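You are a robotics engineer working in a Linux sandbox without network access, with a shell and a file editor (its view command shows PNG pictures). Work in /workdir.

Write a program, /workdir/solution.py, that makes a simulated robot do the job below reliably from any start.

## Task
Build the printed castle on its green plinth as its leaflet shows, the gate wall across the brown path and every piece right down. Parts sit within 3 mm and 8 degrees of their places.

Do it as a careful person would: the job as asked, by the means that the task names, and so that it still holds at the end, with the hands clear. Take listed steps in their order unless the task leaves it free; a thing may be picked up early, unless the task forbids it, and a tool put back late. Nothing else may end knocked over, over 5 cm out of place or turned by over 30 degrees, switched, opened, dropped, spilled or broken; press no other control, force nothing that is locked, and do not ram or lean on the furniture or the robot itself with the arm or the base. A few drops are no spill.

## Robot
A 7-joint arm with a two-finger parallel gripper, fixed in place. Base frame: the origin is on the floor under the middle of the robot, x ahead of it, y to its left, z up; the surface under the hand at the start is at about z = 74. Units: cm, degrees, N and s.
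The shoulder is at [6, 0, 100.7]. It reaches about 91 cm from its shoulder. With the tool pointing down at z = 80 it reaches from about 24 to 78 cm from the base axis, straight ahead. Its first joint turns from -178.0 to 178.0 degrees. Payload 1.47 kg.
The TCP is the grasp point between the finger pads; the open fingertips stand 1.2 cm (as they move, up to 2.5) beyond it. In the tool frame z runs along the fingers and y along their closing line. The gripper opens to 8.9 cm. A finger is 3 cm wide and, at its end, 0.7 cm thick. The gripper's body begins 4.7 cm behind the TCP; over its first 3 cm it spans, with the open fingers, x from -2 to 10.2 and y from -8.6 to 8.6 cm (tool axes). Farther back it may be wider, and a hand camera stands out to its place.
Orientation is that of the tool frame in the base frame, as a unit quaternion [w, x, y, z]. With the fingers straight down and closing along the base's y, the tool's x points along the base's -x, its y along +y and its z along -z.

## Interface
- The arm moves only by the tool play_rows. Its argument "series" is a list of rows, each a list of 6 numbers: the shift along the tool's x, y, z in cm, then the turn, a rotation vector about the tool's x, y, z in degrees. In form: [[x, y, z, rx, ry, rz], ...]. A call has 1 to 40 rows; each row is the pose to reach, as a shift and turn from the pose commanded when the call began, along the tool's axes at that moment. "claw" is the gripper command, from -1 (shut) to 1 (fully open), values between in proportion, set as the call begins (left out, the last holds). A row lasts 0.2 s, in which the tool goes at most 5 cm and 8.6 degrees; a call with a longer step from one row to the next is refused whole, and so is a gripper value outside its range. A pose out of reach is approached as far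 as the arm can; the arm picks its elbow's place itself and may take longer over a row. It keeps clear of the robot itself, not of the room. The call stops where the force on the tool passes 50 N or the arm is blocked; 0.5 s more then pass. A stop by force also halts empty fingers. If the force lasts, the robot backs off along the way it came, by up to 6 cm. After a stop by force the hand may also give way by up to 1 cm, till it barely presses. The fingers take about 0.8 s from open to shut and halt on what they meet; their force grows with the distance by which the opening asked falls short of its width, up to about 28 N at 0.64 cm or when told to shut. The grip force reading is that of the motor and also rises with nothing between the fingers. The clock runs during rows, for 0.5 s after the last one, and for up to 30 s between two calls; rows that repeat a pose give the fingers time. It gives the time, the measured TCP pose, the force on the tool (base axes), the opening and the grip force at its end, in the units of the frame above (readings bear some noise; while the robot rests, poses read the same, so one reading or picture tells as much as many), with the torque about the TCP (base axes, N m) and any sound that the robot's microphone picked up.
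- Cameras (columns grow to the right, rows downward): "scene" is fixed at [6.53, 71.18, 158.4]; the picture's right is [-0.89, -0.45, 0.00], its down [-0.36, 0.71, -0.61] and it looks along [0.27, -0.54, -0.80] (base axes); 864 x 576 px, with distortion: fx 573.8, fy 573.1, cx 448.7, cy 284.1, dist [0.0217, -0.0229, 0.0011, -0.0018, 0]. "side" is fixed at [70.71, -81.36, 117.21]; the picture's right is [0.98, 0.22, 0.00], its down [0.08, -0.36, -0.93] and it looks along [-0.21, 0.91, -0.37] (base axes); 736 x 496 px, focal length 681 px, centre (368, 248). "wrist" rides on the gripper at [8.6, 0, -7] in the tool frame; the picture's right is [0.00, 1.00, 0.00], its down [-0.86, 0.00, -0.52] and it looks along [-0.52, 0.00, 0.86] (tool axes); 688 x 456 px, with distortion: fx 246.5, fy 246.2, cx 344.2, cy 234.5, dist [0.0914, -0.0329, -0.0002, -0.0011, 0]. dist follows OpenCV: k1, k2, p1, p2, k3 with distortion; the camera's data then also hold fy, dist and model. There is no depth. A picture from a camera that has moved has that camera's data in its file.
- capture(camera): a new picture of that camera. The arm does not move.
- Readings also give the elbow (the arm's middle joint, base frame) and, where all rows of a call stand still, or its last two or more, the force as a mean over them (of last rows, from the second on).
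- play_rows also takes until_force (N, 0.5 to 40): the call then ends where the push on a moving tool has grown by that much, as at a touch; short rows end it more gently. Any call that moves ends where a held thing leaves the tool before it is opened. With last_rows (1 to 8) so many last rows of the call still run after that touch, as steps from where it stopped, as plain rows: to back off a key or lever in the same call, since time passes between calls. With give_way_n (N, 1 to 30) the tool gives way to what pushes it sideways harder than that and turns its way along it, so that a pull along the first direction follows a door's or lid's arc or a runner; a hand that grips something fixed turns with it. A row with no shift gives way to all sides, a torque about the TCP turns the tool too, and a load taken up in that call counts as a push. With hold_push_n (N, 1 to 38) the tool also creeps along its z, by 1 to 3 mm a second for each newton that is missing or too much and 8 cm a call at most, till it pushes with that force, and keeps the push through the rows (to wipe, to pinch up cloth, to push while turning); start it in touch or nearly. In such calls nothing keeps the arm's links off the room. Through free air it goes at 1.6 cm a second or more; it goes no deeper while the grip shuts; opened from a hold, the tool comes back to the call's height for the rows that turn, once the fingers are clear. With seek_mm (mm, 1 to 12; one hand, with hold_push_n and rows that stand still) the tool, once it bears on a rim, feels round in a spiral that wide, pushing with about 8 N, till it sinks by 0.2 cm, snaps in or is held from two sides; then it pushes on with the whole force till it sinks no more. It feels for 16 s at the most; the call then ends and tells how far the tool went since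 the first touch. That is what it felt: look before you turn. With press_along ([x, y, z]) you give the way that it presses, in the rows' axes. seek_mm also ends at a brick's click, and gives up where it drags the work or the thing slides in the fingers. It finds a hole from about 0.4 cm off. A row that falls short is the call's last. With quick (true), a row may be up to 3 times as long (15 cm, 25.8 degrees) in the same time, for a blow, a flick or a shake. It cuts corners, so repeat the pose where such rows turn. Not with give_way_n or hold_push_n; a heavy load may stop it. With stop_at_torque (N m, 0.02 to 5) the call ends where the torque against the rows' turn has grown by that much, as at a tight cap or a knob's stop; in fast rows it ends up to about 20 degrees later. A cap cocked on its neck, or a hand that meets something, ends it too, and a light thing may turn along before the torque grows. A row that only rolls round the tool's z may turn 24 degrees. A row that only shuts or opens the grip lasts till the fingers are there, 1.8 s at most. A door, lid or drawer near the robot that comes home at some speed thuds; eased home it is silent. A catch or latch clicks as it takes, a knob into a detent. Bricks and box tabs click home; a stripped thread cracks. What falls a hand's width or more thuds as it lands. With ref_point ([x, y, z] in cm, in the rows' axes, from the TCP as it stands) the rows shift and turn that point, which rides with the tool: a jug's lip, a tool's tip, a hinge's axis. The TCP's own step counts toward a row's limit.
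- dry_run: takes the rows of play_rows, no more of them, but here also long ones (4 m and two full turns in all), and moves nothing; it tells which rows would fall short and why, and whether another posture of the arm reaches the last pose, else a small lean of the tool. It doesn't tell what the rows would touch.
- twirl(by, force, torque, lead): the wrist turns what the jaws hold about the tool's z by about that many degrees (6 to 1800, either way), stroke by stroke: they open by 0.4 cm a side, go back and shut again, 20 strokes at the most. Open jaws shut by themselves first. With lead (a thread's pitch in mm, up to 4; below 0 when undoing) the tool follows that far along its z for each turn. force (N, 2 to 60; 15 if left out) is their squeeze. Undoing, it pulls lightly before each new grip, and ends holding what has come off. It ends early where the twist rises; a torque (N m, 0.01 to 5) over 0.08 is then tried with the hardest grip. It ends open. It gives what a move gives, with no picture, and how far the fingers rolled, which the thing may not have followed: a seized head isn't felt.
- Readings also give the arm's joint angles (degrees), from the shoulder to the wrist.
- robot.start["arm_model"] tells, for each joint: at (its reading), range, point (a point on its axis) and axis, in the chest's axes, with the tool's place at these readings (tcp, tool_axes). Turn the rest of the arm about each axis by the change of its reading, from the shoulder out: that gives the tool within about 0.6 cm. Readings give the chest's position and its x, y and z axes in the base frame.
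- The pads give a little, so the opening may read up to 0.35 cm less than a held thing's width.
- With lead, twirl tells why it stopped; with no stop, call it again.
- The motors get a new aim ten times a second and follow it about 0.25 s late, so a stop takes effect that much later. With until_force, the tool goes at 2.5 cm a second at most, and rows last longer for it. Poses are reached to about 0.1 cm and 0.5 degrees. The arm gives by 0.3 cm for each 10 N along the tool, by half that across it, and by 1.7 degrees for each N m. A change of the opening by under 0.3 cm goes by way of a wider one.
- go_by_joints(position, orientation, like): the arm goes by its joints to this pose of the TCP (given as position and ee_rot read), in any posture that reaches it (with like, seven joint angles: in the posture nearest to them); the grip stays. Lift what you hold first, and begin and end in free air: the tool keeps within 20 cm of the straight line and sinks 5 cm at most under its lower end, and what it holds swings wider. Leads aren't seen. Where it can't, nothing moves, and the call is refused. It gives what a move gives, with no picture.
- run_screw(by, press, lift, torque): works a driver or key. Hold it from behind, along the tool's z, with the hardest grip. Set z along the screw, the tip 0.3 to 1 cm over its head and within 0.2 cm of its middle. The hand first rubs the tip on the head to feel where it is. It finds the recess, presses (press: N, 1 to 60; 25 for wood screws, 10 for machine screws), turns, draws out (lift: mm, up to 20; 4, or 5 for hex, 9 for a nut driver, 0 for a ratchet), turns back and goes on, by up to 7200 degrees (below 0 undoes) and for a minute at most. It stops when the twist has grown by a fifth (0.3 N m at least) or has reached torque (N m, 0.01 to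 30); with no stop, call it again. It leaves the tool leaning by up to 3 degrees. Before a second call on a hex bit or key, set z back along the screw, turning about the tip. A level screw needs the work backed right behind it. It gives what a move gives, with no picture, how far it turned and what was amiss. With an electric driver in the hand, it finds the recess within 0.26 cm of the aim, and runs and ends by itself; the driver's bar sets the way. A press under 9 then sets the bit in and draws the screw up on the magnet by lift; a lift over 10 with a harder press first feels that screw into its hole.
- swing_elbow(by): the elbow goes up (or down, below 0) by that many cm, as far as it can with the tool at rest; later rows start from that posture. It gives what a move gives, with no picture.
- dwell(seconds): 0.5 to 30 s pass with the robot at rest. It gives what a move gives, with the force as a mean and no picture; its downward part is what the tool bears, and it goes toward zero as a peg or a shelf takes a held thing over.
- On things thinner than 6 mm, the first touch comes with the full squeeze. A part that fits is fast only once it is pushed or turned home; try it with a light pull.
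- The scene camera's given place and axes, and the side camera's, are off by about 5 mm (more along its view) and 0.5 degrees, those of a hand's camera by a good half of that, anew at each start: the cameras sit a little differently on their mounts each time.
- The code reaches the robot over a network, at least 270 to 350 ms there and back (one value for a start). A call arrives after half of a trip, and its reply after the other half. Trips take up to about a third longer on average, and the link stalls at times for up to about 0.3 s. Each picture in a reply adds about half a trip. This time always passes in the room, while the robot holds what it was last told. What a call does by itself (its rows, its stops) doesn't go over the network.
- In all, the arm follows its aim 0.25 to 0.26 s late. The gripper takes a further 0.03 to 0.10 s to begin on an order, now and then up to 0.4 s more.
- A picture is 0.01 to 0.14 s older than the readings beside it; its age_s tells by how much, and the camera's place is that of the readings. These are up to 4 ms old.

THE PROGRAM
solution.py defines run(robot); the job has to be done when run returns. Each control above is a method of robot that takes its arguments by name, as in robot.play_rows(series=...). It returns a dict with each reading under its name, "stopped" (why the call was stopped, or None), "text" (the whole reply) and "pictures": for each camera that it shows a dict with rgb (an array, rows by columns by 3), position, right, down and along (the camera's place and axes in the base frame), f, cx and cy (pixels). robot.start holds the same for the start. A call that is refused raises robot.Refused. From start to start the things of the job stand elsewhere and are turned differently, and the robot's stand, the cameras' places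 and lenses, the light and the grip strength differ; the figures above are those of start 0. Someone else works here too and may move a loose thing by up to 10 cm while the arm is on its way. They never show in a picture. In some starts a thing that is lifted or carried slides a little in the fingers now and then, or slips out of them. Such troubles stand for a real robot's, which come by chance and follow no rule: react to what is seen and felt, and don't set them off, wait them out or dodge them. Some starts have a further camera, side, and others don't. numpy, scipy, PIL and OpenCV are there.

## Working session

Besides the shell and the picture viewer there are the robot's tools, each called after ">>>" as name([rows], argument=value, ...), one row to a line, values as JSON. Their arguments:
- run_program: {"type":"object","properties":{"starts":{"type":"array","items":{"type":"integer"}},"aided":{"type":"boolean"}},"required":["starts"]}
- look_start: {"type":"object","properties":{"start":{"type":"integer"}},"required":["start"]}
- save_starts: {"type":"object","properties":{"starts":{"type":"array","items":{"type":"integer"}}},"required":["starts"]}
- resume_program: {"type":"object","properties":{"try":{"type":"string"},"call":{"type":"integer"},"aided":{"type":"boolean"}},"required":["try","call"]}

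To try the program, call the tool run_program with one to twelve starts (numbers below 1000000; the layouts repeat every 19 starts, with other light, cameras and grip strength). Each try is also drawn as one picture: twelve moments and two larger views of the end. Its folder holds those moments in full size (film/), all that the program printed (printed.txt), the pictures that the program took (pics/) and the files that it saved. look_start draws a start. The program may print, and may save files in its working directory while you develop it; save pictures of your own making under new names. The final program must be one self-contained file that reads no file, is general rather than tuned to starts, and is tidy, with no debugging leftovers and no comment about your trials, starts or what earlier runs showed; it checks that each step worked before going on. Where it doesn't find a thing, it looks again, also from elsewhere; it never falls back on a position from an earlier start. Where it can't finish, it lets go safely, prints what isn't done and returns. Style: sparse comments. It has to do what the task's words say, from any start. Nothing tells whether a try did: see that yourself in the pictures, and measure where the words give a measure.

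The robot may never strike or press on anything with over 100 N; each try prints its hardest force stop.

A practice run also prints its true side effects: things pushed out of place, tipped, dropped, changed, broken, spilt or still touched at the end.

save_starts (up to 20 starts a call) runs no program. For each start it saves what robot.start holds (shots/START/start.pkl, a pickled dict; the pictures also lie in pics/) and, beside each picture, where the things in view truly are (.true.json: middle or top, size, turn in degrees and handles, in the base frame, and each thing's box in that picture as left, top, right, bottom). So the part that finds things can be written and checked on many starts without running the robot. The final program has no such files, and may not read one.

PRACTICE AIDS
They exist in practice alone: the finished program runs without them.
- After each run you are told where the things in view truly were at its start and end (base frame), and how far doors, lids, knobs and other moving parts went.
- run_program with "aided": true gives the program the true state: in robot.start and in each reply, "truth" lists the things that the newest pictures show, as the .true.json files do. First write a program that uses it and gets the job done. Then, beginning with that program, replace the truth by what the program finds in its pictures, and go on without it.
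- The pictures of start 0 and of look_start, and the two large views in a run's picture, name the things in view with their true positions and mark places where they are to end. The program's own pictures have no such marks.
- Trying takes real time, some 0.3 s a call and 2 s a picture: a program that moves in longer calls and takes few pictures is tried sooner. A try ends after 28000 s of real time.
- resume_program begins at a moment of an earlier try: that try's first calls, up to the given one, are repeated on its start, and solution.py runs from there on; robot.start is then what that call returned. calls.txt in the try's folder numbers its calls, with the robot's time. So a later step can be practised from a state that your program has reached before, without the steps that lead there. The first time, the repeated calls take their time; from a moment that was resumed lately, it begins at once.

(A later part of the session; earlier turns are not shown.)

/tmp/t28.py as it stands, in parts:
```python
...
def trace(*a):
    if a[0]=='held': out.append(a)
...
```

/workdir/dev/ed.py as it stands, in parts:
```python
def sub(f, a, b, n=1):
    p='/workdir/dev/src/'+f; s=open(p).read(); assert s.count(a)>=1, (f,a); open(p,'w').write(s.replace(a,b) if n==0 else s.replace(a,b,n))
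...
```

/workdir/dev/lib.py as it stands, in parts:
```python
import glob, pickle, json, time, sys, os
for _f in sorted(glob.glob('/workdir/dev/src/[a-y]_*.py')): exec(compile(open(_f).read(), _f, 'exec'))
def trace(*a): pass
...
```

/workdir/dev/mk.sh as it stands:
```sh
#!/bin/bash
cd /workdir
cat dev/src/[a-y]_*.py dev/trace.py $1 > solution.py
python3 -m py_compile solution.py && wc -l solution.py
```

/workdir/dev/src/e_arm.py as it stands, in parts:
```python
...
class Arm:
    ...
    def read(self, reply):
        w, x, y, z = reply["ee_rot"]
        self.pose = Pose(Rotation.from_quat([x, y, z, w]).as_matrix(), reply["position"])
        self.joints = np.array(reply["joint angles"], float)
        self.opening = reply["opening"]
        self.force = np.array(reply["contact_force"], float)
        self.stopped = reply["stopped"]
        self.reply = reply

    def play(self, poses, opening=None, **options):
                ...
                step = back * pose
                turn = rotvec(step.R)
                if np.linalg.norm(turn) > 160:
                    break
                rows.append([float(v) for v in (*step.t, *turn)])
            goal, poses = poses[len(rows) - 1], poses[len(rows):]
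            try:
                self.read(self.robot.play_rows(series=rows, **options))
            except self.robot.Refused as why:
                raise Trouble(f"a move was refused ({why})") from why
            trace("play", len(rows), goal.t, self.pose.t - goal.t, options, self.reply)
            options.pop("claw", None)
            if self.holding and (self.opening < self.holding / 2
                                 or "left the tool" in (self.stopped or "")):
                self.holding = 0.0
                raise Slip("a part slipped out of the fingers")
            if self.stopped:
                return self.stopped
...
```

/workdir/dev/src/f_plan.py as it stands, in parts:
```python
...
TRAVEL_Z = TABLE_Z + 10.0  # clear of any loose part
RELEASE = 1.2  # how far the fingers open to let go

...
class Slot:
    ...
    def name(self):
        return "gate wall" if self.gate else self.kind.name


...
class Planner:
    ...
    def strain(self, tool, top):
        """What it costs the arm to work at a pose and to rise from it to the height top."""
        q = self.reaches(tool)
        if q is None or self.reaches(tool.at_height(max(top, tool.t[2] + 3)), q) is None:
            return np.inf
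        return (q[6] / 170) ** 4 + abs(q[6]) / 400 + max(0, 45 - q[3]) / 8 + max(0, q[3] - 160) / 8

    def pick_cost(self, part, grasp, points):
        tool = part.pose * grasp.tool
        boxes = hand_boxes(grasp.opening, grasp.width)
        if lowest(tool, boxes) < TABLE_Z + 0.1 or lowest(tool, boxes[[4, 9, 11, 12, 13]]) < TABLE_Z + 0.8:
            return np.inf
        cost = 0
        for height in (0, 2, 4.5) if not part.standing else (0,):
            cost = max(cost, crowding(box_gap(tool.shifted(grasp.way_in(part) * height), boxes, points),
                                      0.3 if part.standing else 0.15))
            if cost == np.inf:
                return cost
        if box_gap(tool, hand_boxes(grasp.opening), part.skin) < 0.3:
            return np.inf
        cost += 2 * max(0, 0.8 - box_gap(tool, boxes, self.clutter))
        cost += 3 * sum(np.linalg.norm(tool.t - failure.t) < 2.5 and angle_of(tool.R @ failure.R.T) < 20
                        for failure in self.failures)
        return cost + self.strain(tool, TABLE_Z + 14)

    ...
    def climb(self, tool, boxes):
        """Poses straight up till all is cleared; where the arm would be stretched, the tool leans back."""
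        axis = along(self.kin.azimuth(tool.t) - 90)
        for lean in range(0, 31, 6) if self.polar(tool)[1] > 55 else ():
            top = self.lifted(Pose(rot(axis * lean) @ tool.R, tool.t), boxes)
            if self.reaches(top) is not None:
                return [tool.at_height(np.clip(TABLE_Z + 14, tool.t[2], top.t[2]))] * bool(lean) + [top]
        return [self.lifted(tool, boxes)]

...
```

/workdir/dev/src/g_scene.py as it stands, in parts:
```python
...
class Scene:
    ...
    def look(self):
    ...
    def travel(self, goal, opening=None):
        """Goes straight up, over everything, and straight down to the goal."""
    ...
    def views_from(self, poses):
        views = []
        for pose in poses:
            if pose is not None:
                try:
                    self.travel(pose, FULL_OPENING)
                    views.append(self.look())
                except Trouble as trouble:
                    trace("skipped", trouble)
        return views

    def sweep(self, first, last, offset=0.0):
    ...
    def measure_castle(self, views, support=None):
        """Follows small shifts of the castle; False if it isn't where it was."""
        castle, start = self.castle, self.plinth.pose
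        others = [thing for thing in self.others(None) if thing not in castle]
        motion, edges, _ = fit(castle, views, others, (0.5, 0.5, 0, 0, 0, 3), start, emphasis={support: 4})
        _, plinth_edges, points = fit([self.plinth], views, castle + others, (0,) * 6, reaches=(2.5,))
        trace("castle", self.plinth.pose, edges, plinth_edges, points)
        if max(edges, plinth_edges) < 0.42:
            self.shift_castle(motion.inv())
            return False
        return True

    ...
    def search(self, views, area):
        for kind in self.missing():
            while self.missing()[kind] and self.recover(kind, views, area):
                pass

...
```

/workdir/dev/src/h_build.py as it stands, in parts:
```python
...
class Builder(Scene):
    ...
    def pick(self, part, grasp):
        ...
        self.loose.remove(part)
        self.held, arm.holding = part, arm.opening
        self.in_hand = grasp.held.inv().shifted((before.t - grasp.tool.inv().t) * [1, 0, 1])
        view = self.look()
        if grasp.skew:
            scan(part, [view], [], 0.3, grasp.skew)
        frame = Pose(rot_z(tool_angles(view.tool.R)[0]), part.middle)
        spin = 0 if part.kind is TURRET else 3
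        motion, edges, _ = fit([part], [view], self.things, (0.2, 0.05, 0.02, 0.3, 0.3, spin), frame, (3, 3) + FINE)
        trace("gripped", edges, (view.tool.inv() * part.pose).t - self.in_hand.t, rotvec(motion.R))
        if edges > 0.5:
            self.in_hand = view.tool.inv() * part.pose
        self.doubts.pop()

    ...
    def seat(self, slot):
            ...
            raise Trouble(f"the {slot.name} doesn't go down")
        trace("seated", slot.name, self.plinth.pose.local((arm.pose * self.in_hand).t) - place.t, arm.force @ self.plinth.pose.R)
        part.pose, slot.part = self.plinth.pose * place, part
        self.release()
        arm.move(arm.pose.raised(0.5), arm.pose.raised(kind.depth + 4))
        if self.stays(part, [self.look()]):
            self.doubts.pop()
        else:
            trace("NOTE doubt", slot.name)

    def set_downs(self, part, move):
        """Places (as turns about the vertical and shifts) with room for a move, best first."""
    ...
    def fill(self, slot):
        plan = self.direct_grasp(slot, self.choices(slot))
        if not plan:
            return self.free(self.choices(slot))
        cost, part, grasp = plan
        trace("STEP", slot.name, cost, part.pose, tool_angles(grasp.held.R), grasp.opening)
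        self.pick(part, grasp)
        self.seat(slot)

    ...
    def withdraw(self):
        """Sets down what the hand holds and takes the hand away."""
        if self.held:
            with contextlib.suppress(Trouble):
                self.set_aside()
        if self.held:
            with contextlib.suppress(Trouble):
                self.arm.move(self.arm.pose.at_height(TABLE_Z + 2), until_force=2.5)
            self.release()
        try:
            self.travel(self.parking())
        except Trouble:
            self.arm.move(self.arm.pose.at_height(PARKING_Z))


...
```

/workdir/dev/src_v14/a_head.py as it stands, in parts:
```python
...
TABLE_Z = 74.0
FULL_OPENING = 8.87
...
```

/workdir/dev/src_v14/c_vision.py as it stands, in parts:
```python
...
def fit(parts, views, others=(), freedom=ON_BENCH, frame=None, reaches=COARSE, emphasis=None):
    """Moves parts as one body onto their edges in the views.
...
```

```bash
cd /workdir; python3 - <<'E'
exec(open('dev/ed.py').read())
sub('f_plan.py', '''RELEASE = 1.2''', '''RISE_Z = TABLE_Z + 14.0    # how high the hand must be able to rise over a grasp
RELEASE = 1.2''')
sub('f_plan.py', 'self.strain(tool, TABLE_Z + 14)', 'self.strain(tool, RISE_Z)')
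sub('f_plan.py', 'np.clip(TABLE_Z + 14,', 'np.clip(RISE_Z,')
E
cat dev/src/c_vision.py; sed -n 1,150p dev/src/d_search.py; cat dev/src/d_tumbled.py
```

```text
# ---------------------------------------------------------------- pictures

HAND_CAMERA = Pose(np.array([[0, 1, 0], [-0.856, 0, -0.517], [-0.517, 0, 0.856]]).T, [8.6, 0, -7])
BODY_ROWS = 44  # the gripper's body fills the picture's last rows

TINT_AXES = np.float32([[-0.45, 0.89, 0], [-0.44, -1.34, 1], [0.89, 0.45, 0]])
# Name, share, mean tint and its spread.
COLOURS = [
    ("wood", 5, (0, 0, 0.02), (0.025, 0.015, 0.08)),
    ("wood", 2, (-0.04, 0.01, -0.25), (0.04, 0.02, 0.2)),
    ("wood", 1, (0, 0.02, -1.3), (0.08, 0.05, 0.35)),
    ("grey", 0.2, (0.13, 0, -0.88), (0.1, 0.035, 0.3)),
    ("grey", 0.4, (0.14, -0.01, -0.46), (0.056, 0.027, 0.18)),
    ("grey", 0.8, (0.3, 0.02, -0.2), (0.055, 0.025, 0.18)),
    ("white", 0.7, (0.24, 0, 0.2), (0.04, 0.02, 0.12)),
    ("white", 0.15, (0.1, -0.01, -0.15), (0.06, 0.022, 0.18)),
    ("cream", 0.2, (0.15, -0.03, 0.22), (0.04, 0.02, 0.14)),
    ("blue", 0.3, (0.63, -0.06, -0.84), (0.14, 0.06, 0.24)),
    ("red", 0.2, (-0.2, 0.5, -0.95), (0.13, 0.09, 0.22)),
    ("yellow", 0.1, (-0.75, -0.32, -0.13), (0.24, 0.1, 0.22)),
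    ("green", 1, (0.09, -0.37, -0.12), (0.04, 0.045, 0.14)),
    ("brown", 0.1, (-0.22, 0.16, -0.8), (0.1, 0.05, 0.25)),
]


class View:
    """A picture of the hand camera, with the camera's pose."""

    def __init__(self, picture, opening, mount):
        u, _, vt = np.linalg.svd(np.c_[picture["right"], picture["down"], picture["along"]])
        self.reading = Pose(u @ vt, picture["position"])
        self.camera = self.reading * mount
        self.tool = self.reading * HAND_CAMERA.inv()
        self.hand = fingers(opening, self.tool)
        self.focal = np.array([picture["f"], picture.get("fy", picture["f"])])
        self.centre = np.array([picture["cx"], picture["cy"]])
        self.dist = np.array(picture.get("dist", [0] * 5), float)
        self.rgb = picture["rgb"].astype(np.float32)
        self.size = np.array(self.rgb.shape[1::-1])
        self.tones = self.rgb @ np.float32([[1 / 3, 1.5, 0.5], [1 / 3, -1.5, 0.5], [1 / 3, 0, -1]])

    def tint(self):
        """Coolness, redness and log brightness of each pixel, less those of the bench near it."""
        tone = np.log(cv2.GaussianBlur(self.rgb, (0, 0), 0.7) + 4) @ TINT_AXES
        small = tone[::8, ::8]
        warm = small[(abs(small[..., 0] + 0.4) < 0.25) & (abs(small[..., 1]) < 0.15)]
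        warm = warm if len(warm) > 50 else small.reshape(-1, 3)
        bench = np.median(warm[warm[:, 2] > np.percentile(warm[:, 2], 90) - 0.45], axis=0)
        local = bench
        for _ in range(3):
            wood = np.float32((abs(small - local) < (0.08, 0.05, 0.3)).all(2))[..., None]
            sums = cv2.GaussianBlur(np.dstack([wood * small, wood]), (0, 0), 7)
            local = (sums[..., :3] + 0.02 * bench) / (sums[..., 3:] + 0.02)
        return tone - cv2.resize(local, tone.shape[1::-1])

    def colours(self):
        """For each colour, how likely each pixel has it."""
        tint = np.moveaxis(self.tint, 2, 0).copy()
        maps = {}
        for name, share, mean, spread in COLOURS:
            gap = sum(((t - m) / s) ** 2 for t, m, s in zip(tint, mean, spread))
            maps[name] = maps.get(name, 0) + share / float(np.prod(spread)) * (1 + gap / 9) ** -6
        total = sum(maps.values()) + 0.05
        panel = cv2.morphologyEx(tint[2], cv2.MORPH_CLOSE, np.ones((7, 7)))
        beams = np.float32((panel - tint[2] > 0.25) & (panel > -0.6))
        maps["timber"] = maps["wood"] * cv2.morphologyEx(beams, cv2.MORPH_CLOSE, np.ones((15, 15)))
        maps["wood"] = maps["wood"] - maps["timber"]
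        return {name: np.uint8(255 * m / total) for name, m in maps.items()}

    def grain(self):
        """The edges' directions (as doubled angles) times their saturated strength."""
        smooth = cv2.GaussianBlur(self.tones, (0, 0), 0.8)
        x, y = (cv2.Sobel(smooth, -1, *d) / 8 / (smooth[..., :1] + 20) for d in ((1, 0), (0, 1)))
        xx, yy, xy = (x * x).sum(2), (y * y).sum(2), (x * y).sum(2)
        return np.dstack([xx - yy, 2 * xy]) / (xx + yy + 0.04 ** 2)[..., None]

    def share(self, names):
        return sum(self.colours[name] / np.float32(255) for name in names)

    def project(self, points):
        q = self.camera.local(points)
        x, y = q[:, :2].T / np.maximum(q[:, 2], np.hypot(q[:, 0], q[:, 1]) / 10 + 1e-6)
        k1, k2, p1, p2, k3 = self.dist
        r2 = np.minimum(x * x + y * y, 3.5)
        gain = 1 + r2 * (k1 + r2 * (k2 + r2 * k3))
        return np.stack([x * gain + 2 * p1 * x * y + p2 * (r2 + 2 * x * x),
                         y * gain + 2 * p2 * x * y + p1 * (r2 + 2 * y * y)], 1) * self.focal + self.centre

    def inside(self, pixels, margin=4):
        return ((pixels > margin) & (pixels < self.size - (margin + 1, BODY_ROWS))).all(1)

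    def sees(self, point):
        point = np.reshape(point, (1, 3))
        return self.inside(self.project(point))[0] and not self.hand.hides(self.camera.t, point)[0]

    def outline(self, part):
        """The window of the picture that holds a part, and the part's mask in it."""
        shape = part.kind.shape
        pixels = self.project(part.pose(shape.corners))
        low = np.clip(pixels.min(0), 0, self.size - 1).astype(int)
        high = np.clip(pixels.max(0) + 2, low + 1, self.size).astype(int)
        mask = np.zeros((high - low)[::-1], np.uint8)
        for piece in np.split(((pixels - low) * 8).astype(np.int32), shape.splits):
            cv2.fillConvexPoly(mask, cv2.convexHull(piece), 1, shift=3)
        return np.s_[low[1]:high[1], low[0]:high[0]], mask > 0

    def cover(self, parts, margin=0):
        covered = np.zeros(self.size[::-1], np.uint8)
        for part in parts:
            if self.camera.local(part.middle)[2] > 0:
                window, mask = self.outline(part)
                covered[window] |= mask
        return cv2.dilate(covered, np.ones((2 * margin + 1,) * 2, np.uint8)) > 0


def edge_points(part, view, others):
    """Points on the edges of a part that the view shows, and the edges' directions."""
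    shape, eye = part.kind.shape, view.camera.t
    towards = part.pose.local(eye) - shape.edges[:, 0]
    first, second = ((towards * shape.edges[:, k]).sum(1) > 0 for k in (2, 3))
    edges = shape.edges[(first != second) | (first & second & shape.sharp)]
    a, b = part.pose(edges[:, 0]), part.pose(edges[:, 1])
    length = np.linalg.norm(view.project(a) - view.project(b), axis=1)
    counts = np.clip(np.round(length / 3), length > 0.8, 50).astype(int)
    index = np.repeat(np.arange(len(a)), counts)
    share = (np.arange(len(index)) - (np.cumsum(counts) - counts)[index] + 0.5) / counts[index]
    points = a[index] + (b - a)[index] * share[:, None]
    seen = view.inside(view.project(points)) & (view.camera.local(points)[:, 2] > 3)
    for other in [view.hand, part] + [p for p in others if p is not part]:
        if seen.any():
            seen[seen] = ~other.hides(eye, points[seen])
    return points[seen], unit(b - a)[index[seen]]


def edge_pixels(view, points, directions):
    """The points' pixels, how these move per cm, and the edges' directions in the picture."""
    pixels = view.project(points)
    slopes = np.stack([view.project(points + 1e-3 * a) - pixels for a in np.eye(3)], 2) / 1e-3
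    return pixels, slopes, unit(np.einsum("nij,nj->ni", slopes, directions))


def edge_offsets(view, points, directions, reach):
    """For each point: pixels to the picture's edge, its weight, and pixels per cm of motion."""
    pixels, slopes, tangent = edge_pixels(view, points, directions)
    normal = tangent[:, ::-1] * [1, -1]
    steps = np.arange(-reach - 1.5, reach + 1.6, 0.5)
    profile = 0
    for side in (-1, 0, 1):
        at = np.float32((pixels + side * tangent)[:, None] + steps[:, None] * normal[:, None])
        profile += cv2.remap(view.tones, at, None, cv2.INTER_CUBIC, borderMode=cv2.BORDER_REPLICATE) / 3
    contrast = np.linalg.norm(profile[:, 2:] - profile[:, :-2], axis=2)
    contrast /= profile[:, :, 0].mean(1, keepdims=True) + 20
    before, here, after = contrast[:, :-2], contrast[:, 1:-1], contrast[:, 2:]
    steps = steps[2:-2]
    score = ((here >= after) & (here > before)) * np.minimum(here, 0.12)
    score = score * np.exp(-0.5 * (steps / (0.6 * reach)) ** 2)
    best = np.arange(len(points)), score.argmax(1)
    a, b, c = before[best], here[best], after[best]
    offset = steps[best[1]] + np.clip(0.25 * (a - c) / np.minimum(a - 2 * b + c, -1e-6), -0.5, 0.5)
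    weight = np.clip((b - 0.015) / 0.04, 0, 1) * (score[best] > 0)
    weight *= np.clip(1 - (offset / reach) ** 2, 0, 1) ** 2
    return offset, weight, np.einsum("ni,nij->nj", normal, slopes)


def twist_rows(frame, points, slopes):
    """Pixels per cm and per degree of a motion along and about the frame's axes."""
    return np.c_[slopes @ frame.R, np.radians(np.cross(points - frame.t, slopes)) @ frame.R]


def twist(x):
    return Pose(rot(x[3:]), x[:3])


ON_BENCH = (1, 1, 0, 0, 0, 15)
ANYWHERE = (1, 1, 1, 15, 15, 15)
FINE = (2.5, 1.5, 1.5)
COARSE = (5, 4) + FINE
WIDE = (18, 14, 11, 9, 7, 6) + COARSE


def fit(parts, views, others=(), freedom=ON_BENCH, frame=None, reaches=COARSE, emphasis=None):
    """Moves parts as one body onto their edges in the views.

    freedom is how far they may be off, along and about the axes of frame. Returns the motion,
    the share of the edges that was found, and the number of edge points in view.
    """
    frame = frame or Pose(None, parts[0].middle)
    spread = np.maximum(freedom, 1e-4)
    x, starts, others = np.zeros(6), [p.pose for p in parts], [*parts, *others]
    motion, found, count = Pose(), 0.0, 0
    for turn, reach in enumerate(reaches):
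        if turn % 2 == 0:
            edges = [(p, v, *edge_points(p, v, others)) for p in parts for v in views]
            sampled = motion
        H, g, found, count = np.diag(spread ** -2.0), -x / spread ** 2, 0.0, 0
        since = motion * sampled.inv()
        for part, view, points, directions in edges:
            if len(points):
                points = since(points)
                offset, weight, slopes = edge_offsets(view, points, directions @ since.R.T, reach)
                J = twist_rows(Pose(frame.R, motion(frame.t)), points, slopes)
                found, count = found + weight.sum(), count + len(weight)
                weight = weight * (emphasis or {}).get(part, 1.0) / 4
                H, g = H + J.T @ (J * weight[:, None]), g + J.T @ (weight * offset)
        x += np.linalg.solve(H, g)
        motion = frame * twist(x) * frame.inv()
        for part, start in zip(parts, starts):
            part.pose = motion * start
    return motion, found / max(count, 1), count


def scan(part, views, others, span, turn, frame=None):
    """Moves a part to where most of its edges meet the pictures' own.

    It shifts by up to span in the frame's x and y, and turns by up to turn about its z.
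    """
    if not views:
        return
    shape, start = part.kind.shape, part.pose
    frame = frame or Pose(None, part.middle)
    step = 0.006 * np.mean([np.linalg.norm(view.camera.t - part.middle) for view in views])
    line = np.linspace(-span, span, min(2 * int(span / step) + 1, 25))
    grid = np.array(list(itertools.product(line, line))) @ frame.R[:, :2].T
    count = min(int(np.radians(turn) * min(shape.radius, 3 if turn > 20 else 20) / step), 8)
    results = []
    for angle in np.linspace(-turn, turn, 2 * count + 1) if count else [0]:
        part.pose = frame * Pose(rot_z(angle)) * frame.inv() * start
        total, points_seen = np.zeros(len(grid)), 20
        for view in views:
            points, directions = edge_points(part, view, others)
            if len(points):
                pixels, slopes, tangent = edge_pixels(view, points, directions)
                at = np.float32(pixels[:, None] + grid @ slopes.transpose(0, 2, 1))
                x, y = tangent.T
                grain = cv2.remap(view.grain, at, None, cv2.INTER_LINEAR)
                total += (y * y - x * x) @ grain[..., 0] - (2 * x * y) @ grain[..., 1]
                points_seen += len(points)
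        results.append((total.max() / points_seen, part.pose.shifted(grid[total.argmax()])))
    part.pose = max(results, key=lambda result: result[0])[1]


def calibrate(plinth, views, others):
    """Finds how the camera sits on its mount, and the plinth's pose, from views all round."""
    spread = np.array([0.6] * 6 + [2, 2, 1e-4, 1e-4, 1e-4, 10])
    x, start = np.zeros(12), plinth.pose
    for reach in WIDE + FINE:
        H, g, found = np.diag(spread ** -2.0), -x / spread ** 2, []
        for view in views:
            points, directions = edge_points(plinth, view, others)
            if len(points):
                offset, weight, slopes = edge_offsets(view, points, directions, reach)
                J = np.c_[-twist_rows(view.camera, points, slopes),
                          twist_rows(plinth.pose, points, slopes)]
                H, g = H + J.T @ (J * weight[:, None]), g + J.T @ (weight * offset)
                found.extend(weight)
        x += np.linalg.solve(H, g)
        plinth.pose = start * twist(x[6:])
        for view in views:
            view.camera = view.reading * twist(x[:6])
    return twist(x[:6]), np.mean(found or [0])


# ---------------------------------------------------------------- finding parts

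@functools.cache
def template(kind, step):
    """Points within a standing part, and points just round it."""
    corners = kind.shape.corners
    span = np.abs(corners[:, :2]).max() + 3 * step
    line = np.arange(-span, span, step / 2)
    grid = np.stack(np.meshgrid(line, line, np.arange(0.4, corners[:, 2].max(), 1.6 * step)), -1)
    within = np.stack([kind.shape.hides(UP * 500, grid[:, :, k].reshape(-1, 3))
                       for k in range(grid.shape[2])], -1).reshape(grid.shape[:3])
    near, far = (ndimage.binary_dilation(within, np.ones((3, 3, 1)), n) for n in (1, 4))
    pick = np.random.default_rng(0).permutation
    return pick(grid[within])[:150], pick(grid[far & ~near])[:150]


def evidence(view, kind):
    return view.share(kind.colours) - 1.5 * view.share(["wood"])


def hull(kind, views, masks, low, shape, step):
    """For each cell of a block of space, how much it looks like the kind in all views."""
    cells = low + np.indices(shape).reshape(3, -1).T * [step, step, 1.6 * step]
    total, seen = np.zeros(len(cells)), np.zeros(len(cells))
    for view, mask in zip(views, masks):
        pixels = view.project(cells)
        index = np.nonzero(view.inside(pixels, 1))[0]
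        u, v = np.round(pixels[index]).astype(int).T
        free = ~mask[v, u]
        total[index[free]] += evidence(view, kind)[v[free], u[free]]
        seen[index[free]] += 1
    return np.clip(total / np.maximum(seen, min(2, len(views))), -0.5, 1).reshape(shape)


def candidates(kind, views, masks, area):
    """Rough standing poses at which the pictures' colours match the kind's shape, best first."""
    step = 0.5 if kind.shape.radius < 10 else 1.0
    low = np.array([*area[0], TABLE_Z + 0.4])
    shape = np.ceil((area[1] - area[0]) / step).astype(int)
    floor = hull(kind, views, masks, low + UP * 0.8, (*shape, 1), step)[..., 0]
    blobs, count = ndimage.label(ndimage.binary_dilation(floor > 0.05, iterations=2))
    inner, outer = template(kind, step)
    yaws = np.arange(0, kind.period, min(30, 60 * step / np.hypot(*inner[:, :2].T).max()))
    found = []
    for label in range(1, count + 1):
        cells = np.argwhere(blobs == label)
        if floor[tuple(cells.T)].clip(0).sum() * step ** 2 < kind.shape.radius ** 2 / 30:
            continue
        pad = int(2 * kind.shape.radius / step) + 5
        corner = cells.min(0) - pad
        size = (*(np.ptp(cells, axis=0) + 2 * pad), int(kind.shape.height / (1.6 * step)) + 2)
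        space = hull(kind, views, masks, low + [*corner * step, 0], size, step)
        cells = np.c_[cells - corner, np.zeros(len(cells), int)]
        strides = np.array([size[1] * size[2], size[2], 1])

        def mean(points, yaw):
            shifts = np.round((points @ rot_z(yaw).T - UP * 0.4) / [step, step, 1.6 * step])
            index = (cells @ strides)[:, None] + (shifts.astype(int) @ strides)
            return space.take(index, mode="clip").mean(1)

        scores = [mean(inner, yaw) - 0.7 * np.maximum(mean(outer, yaw), -0.3) for yaw in yaws]
        best, scores = np.argmax(scores, 0), np.max(scores, 0)
        while scores.max() > 0.25:
            i = scores.argmax()
            x, y = low[:2] + (cells[i, :2] + corner) * step
            found.append((scores[i], flat(x, y, TABLE_Z, yaws[best[i]])))
            scores[np.linalg.norm(cells - cells[i], axis=1) < 6] = 0
    return sorted(found, key=lambda item: -item[0])


def fill(part, views, masks):
    """How well the colours within a part's outline suit it."""
    total = count = 0
    for view, mask in zip(views, masks):
        window, outline = view.outline(part)
        outline &= ~mask[window]
        total += (view.share(part.kind.colours)[window][outline]).sum()
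        count += outline.sum()
    return total / max(count, 1)


def overlap(a, b):
    """Whether two parts claim the same room."""
    if np.linalg.norm(a.middle - b.middle) > a.kind.shape.radius + b.kind.shape.radius:
        return False
    for p, q in ((a, b), (b, a)):
        core = p.middle + 0.7 * (p.skin[::5] - p.middle)
        if (q.hides(q.middle + UP * 500, core) & q.hides(q.middle - UP * 500, core)).mean() > 0.1:
            return True
    return False


def fits(part, pose):
    """Whether a part is at a pose, but for small errors and turns that don't show."""
    error = pose.inv() * part.pose
    return (np.linalg.norm(error.t) < 0.3 and error.tilt < 4
            and abs(wrap(error.yaw, part.kind.period)) < 7)


def nearest_views(part, views, count):
    showing = [view for view in views if view.sees(part.middle)]
    return sorted(showing, key=lambda view: np.linalg.norm(view.camera.t - part.middle))[:count]


def best_fit(part, starts, *args, **options):
    """Fits a part from several poses and keeps the best; returns the share of its edges found."""
    results = []
    for part.pose in starts:
        _, edges, points = fit([part], *args, **options)
        results.append((edges * (points > 25), part.pose))
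    edges, part.pose = max(results, key=lambda result: result[0])
    return edges


def locate(part, views, others, span=1.0):
    """Measures a loose part near its pose; returns the share of its edges that was found."""
    any_turn = part.kind.period <= 90 and part.kind is not TURRET and part.standing and span > 0.5
    scan(part, views[:3], others, span, part.kind.period / 2 if any_turn else 12 * span)
    shifts = (0, -1, 1, -2, 2) if part.kind is WALL else (0,)  # its crenels repeat
    return best_fit(part, [part.pose * flat(x, 0, 0) for x in shifts], views, others, reaches=FINE)


def find(wanted, views, area, known):
    """Looks in an area for so many standing parts of each kind, apart from the known ones."""
    found = []
    for least in (0.62, 0.53):
        masks = [view.cover([view.hand, *known, *found], 2) for view in views]
        guesses = []
        for kind, count in wanted.items():
            if sum(part.kind is kind for part in found) < count:
                guesses += [(score, Part(kind, pose))
                            for score, pose in candidates(kind, views, masks, area)[:30]]
        for score, part in sorted(guesses, key=lambda item: -item[0]):
            others = [*known, *found]
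            if (sum(p.kind is part.kind for p in found) < wanted[part.kind]
                    and not any(overlap(part, other) for other in others)):
                edges = locate(part, nearest_views(part, views, 5), others)
                trace("candidate", part.kind.name, part.pose, score, edges, 0, fill(part, views, masks))
                if edges > least and fill(part, views, masks) > 0.35:
                    found.append(part)
    return found


def find_plinth(views, area, least=0.6):
    masks = [view.cover([view.hand], 2) for view in views]
    for score, pose in candidates(PLINTH, views, masks, area)[:1]:
        if score > least:
            plinth = Part(PLINTH, pose)
            fit([plinth], views, reaches=WIDE)
            return plinth


# ---------------------------------------------------------------- finding fallen parts

MARGIN = 100  # pixels round a painted picture


def alike(kind, parts):
    return [part for part in parts if part.kind.resembles(kind)]


def paint(view, kind, known):
    """Above zero where a picture has the kind's colours, and zero where that tells nothing."""
    shade = ["grey"] * ("white" in kind.colours)
    image = 2 * view.share({*kind.colours, *shade}) - 1
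    covered = view.cover([part for part in known if part.kind is not PLINTH])
    image[covered] = np.maximum(image[covered], -0.3)
    image[view.cover([view.hand, *alike(kind, known)], 1)] = 0
    image[-BODY_ROWS:] = 0
    return np.pad(image, MARGIN)


def match_outline(part, views, paints, span):
    """Shifts a part to where its outlines hold the most paint; returns how much, in cm2."""
    shifts = (np.indices((9, 9, 9)).reshape(3, -1).T - 4) * span / 4
    total = 20 * np.minimum(part.levels[0] + shifts[:, 2] - TABLE_Z + span / 4, 0)
    for view, image in zip(views, paints):
        (rows, columns), mask = view.outline(part)
        moves = view.project(part.middle + shifts) - view.project(part.middle[None])
        moves = np.clip(np.round(moves), -MARGIN, MARGIN).astype(int)
        (left, top), (right, bottom) = moves.min(0) + MARGIN, moves.max(0) + MARGIN
        patch = image[rows.start + top:rows.stop + bottom, columns.start + left:columns.stop + right]
        sums = cv2.matchTemplate(patch, np.float32(mask), cv2.TM_CCORR)
        scale = max(view.camera.local(part.middle)[2], 0) / view.focal[0]
        total += sums[tuple((moves - moves.min(0)).T[::-1])] * scale ** 2 / len(views)
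    part.pose = part.pose.shifted(shifts[total.argmax()])
    return total.max()


def attitudes(kind):
    """Rotations about 30 degrees apart that cover all ways in which a part can lie."""
    spins = np.arange(0, kind.period, 30) if kind.grip_period else [0]
    return [rot_z(yaw) @ rot([0, tilt, 0]) @ rot_z(spin)
            for tilt in range(0, 181, 30) for spin in spins
            for yaw in np.linspace(0, 360, max(1, round(12 * np.sin(np.radians(tilt)))), endpoint=False)]


def settle(part):
    """Rounds off a pose that is nearly level or nearly on the bench."""
    up = part.pose.R[2]
    part.pose = part.turned(swing(part.pose.R @ unit(up * (abs(up) > 0.07)), UP))
    if abs(part.levels[0] - TABLE_Z) < 0.3:
        part.pose = part.pose.raised(TABLE_Z - part.levels[0])


def fit_fallen(kind, point, views, known):
    """The best pose for a part of a kind near a point, as (share of its edges found, part)."""
    paints = [paint(view, kind, known) for view in views]

    def matched(pose, span):
        part = Part(kind, pose)
        return match_outline(part, views, paints, span), part

    def score(item):
        return item[0]

    def fitted(pose):
        probe = Part(kind, pose)
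        if kind in (TOWER, BATTLEMENT):
            scan(probe, views[:4], known, 0.3, kind.period / 2, probe.pose)
        shifts = (0, -1, 1) if kind is WALL else (0,)
        edges = best_fit(probe, [probe.pose * flat(x, 0, 0) for x in shifts], views, known, ANYWHERE)
        seen, whole = (sum(len(edge_points(probe, view, others)[0]) for view in views) for others in (known, []))
        edges *= min(1, seen / (0.3 * whole + 1))
        share = match_outline(probe, views, paints, 0) / max(max(map(score, results)), 0.1)
        trace("candidate fallen", kind.name, probe.pose, share, edges)
        return edges + 0.3 * np.clip(share, 0, 1), edges, probe

    guesses = [matched(Pose(R, point - R @ kind.shape.middle), 2.0) for R in attitudes(kind)]
    results = []
    for area, part in sorted(guesses, key=score, reverse=True)[:14]:
        for step in (16, 12, 8, 4):
            turns = step * np.vstack([np.zeros(3), np.eye(3), -np.eye(3)]) @ part.pose.R.T
            area, part = max((matched(part.turned(rot(turn)), step / 20) for turn in turns), key=score)
        results.append((area, part))
    fits = [fitted(matched(part.turned(rot(part.pose.R @ flip)), 0.8)[1].pose)
            for _, part in sorted(results, key=score, reverse=True)[:6]
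            for flip in ([0, 0, 0], [180, 0, 0])]  # outlines hardly tell top from bottom
    random = np.random.default_rng(0)
    for attempt in range(30):  # in shade the colours mislead, so the edges must find their way
        fits.sort(key=score, reverse=True)
        if not 0.25 < fits[0][1] < 0.66:
            break
        part = fits[attempt % 3][2]
        fits.append(fitted(part.turned(rot(random.normal(0, 14, 3))).shifted(random.normal(0, 0.4, 3))))
    return max(fits, key=score)[1:]


def likely_places(kind, views, area, known, bench):
    """Yields the points round which the pictures have most of a kind's colours."""
    masks = [view.cover([view.hand, *alike(kind, known)], 2) for view in views]
    step = 0.5 if np.ptp(area, axis=0).max() < 60 else 0.8
    cell, low = np.array([step, step, 1.6 * step]), np.array([*area[0], TABLE_Z + 0.4])
    top = max(part.levels[1] for part in known if part.kind is not LEAFLET) + 3
    shape = np.ceil((np.r_[area[1], top] - low) / cell).astype(int)
    space = hull(kind, views, masks, low, shape, step)
    space = ndimage.gaussian_filter(space, kind.face[2] / 7 / cell + 0.6, mode="nearest")
    cells = low + np.indices(shape).reshape(3, -1).T * cell
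    beyond = cKDTree(bench[:, :2]).query(cells[::shape[2], :2])[0].reshape(*shape[:2], 1)
    space = (space - np.clip(0.15 * (beyond - 3), 0, 0.65)).ravel() - 0.005 * (cells[:, 2] - TABLE_Z)
    while space.max() > 0.2:
        near = np.linalg.norm(cells - cells[space.argmax()], axis=1) < kind.shape.radius
        point = np.average(cells[near], 0, (space[near] - space.max() / 2).clip(0))
        trace("candidate peak", kind.name, point, space.max())
        space[near] = 0
        yield point


def identify(kinds, point, views, known):
    """The part, of one of the kinds, that lies near a point, as (share of its edges found, part)."""
    best = 0, None
    for kind in kinds:
        showing = nearest_views(Part(kind, Pose(None, point - kind.shape.middle)), views, 6)
        if len(showing) > 1 and best[0] < 0.7:
            edges, part = fit_fallen(kind, point, showing, known)
            if edges > best[0] and not any(overlap(part, other) for other in known):
                best = edges, part
    return best
```

```bash
cd /workdir; cat > dev/final.py <<'E'
import glob, re, ast, sys
s = ''.join(open(f).read() for f in sorted(glob.glob('/workdir/dev/src/[a-y]_*.py')))
def sub(a, b):
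    global s
    assert s.count(a) == 1, (s.count(a), a)
    s = s.replace(a, b)
sub('''                try:
                    self.travel(pose, FULL_OPENING)
                    views.append(self.look())
                except Trouble as trouble:
                    trace("skipped", trouble)
''', '''                with contextlib.suppress(Trouble):
                    self.travel(pose, FULL_OPENING)
                    views.append(self.look())
''')
sub('''        else:
            trace("NOTE doubt", slot.name)
''', '')
s = re.sub(r'(?m)^ *(trace\(.*|dump\(self\)|restore\(builder\))\n', '', s)
sub('''except self.robot.Refused as why:
            return False''', '''except self.robot.Refused:
            return False''')
sub('motion, edges, _ = fit([part], [view], self.things, (0.2', '_, edges, _ = fit([part], [view], self.things, (0.2')
sub('_, plinth_edges, points = fit(', '_, plinth_edges, _ = fit(')
sub('cost, part, grasp = plan', '_, part, grasp = plan')
sub('for score, part in sorted(guesses, key=lambda item: -item[0])', 'for _, part in sorted(guesses, key=lambda item: -item[0])')
sub('        self.reply = reply\n', '')
sub('        self.stopped = reply["stopped"]\n', '        self.stopped = reply["stopped"]\n')
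s = s.rstrip() + '\n'
assert not re.search(r'trace|dump\(|restore\(|open\(|pickle', s)
open('/workdir/dev/final_solution.py', 'w').write(s)
tree = ast.parse(s)
loads = [n.id for n in ast.walk(tree) if isinstance(n, ast.Name) and isinstance(n.ctx, ast.Load)]
attrs = [n.attr for n in ast.walk(tree) if isinstance(n, ast.Attribute) and isinstance(n.ctx, ast.Load)]
for f in ast.walk(tree):
    if isinstance(f, (ast.FunctionDef, ast.Module)):
        inner = [n.id for n in ast.walk(f) if isinstance(n, ast.Name) and isinstance(n.ctx, ast.Load)]
        names = {n.id for n in ast.walk(f) if isinstance(n, ast.Name) and isinstance(n.ctx, ast.Store)}
        if isinstance(f, ast.FunctionDef):
            names |= {a.arg for a in f.args.args} - {'self'}
            if f.name not in loads + attrs and not f.name.startswith('__'): print('unused function', f.name)
        for n in names - set(inner) - {'_'} - set(attrs if isinstance(f, ast.Module) else []): print('unused', getattr(f, 'name', 'module'), n)
    if isinstance(f, (ast.Import, ast.ImportFrom)):
        for a in f.names:
            if (a.asname or a.name) not in loads: print('unused import', a.name)
for n in {n.attr for n in ast.walk(tree) if isinstance(n, ast.Attribute) and isinstance(n.ctx, ast.Store)} - set(attrs): print('unused attr', n)
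print(len(s.split('\n')), 'lines; long:', [i + 1 for i, l in enumerate(s.split('\n')) if len(l) > 115])
E
python3 dev/final.py; dev/mk.sh
```

```text
unused fingerings kind
unused function run
2057 lines; long: [1601]
2135 solution.py
```

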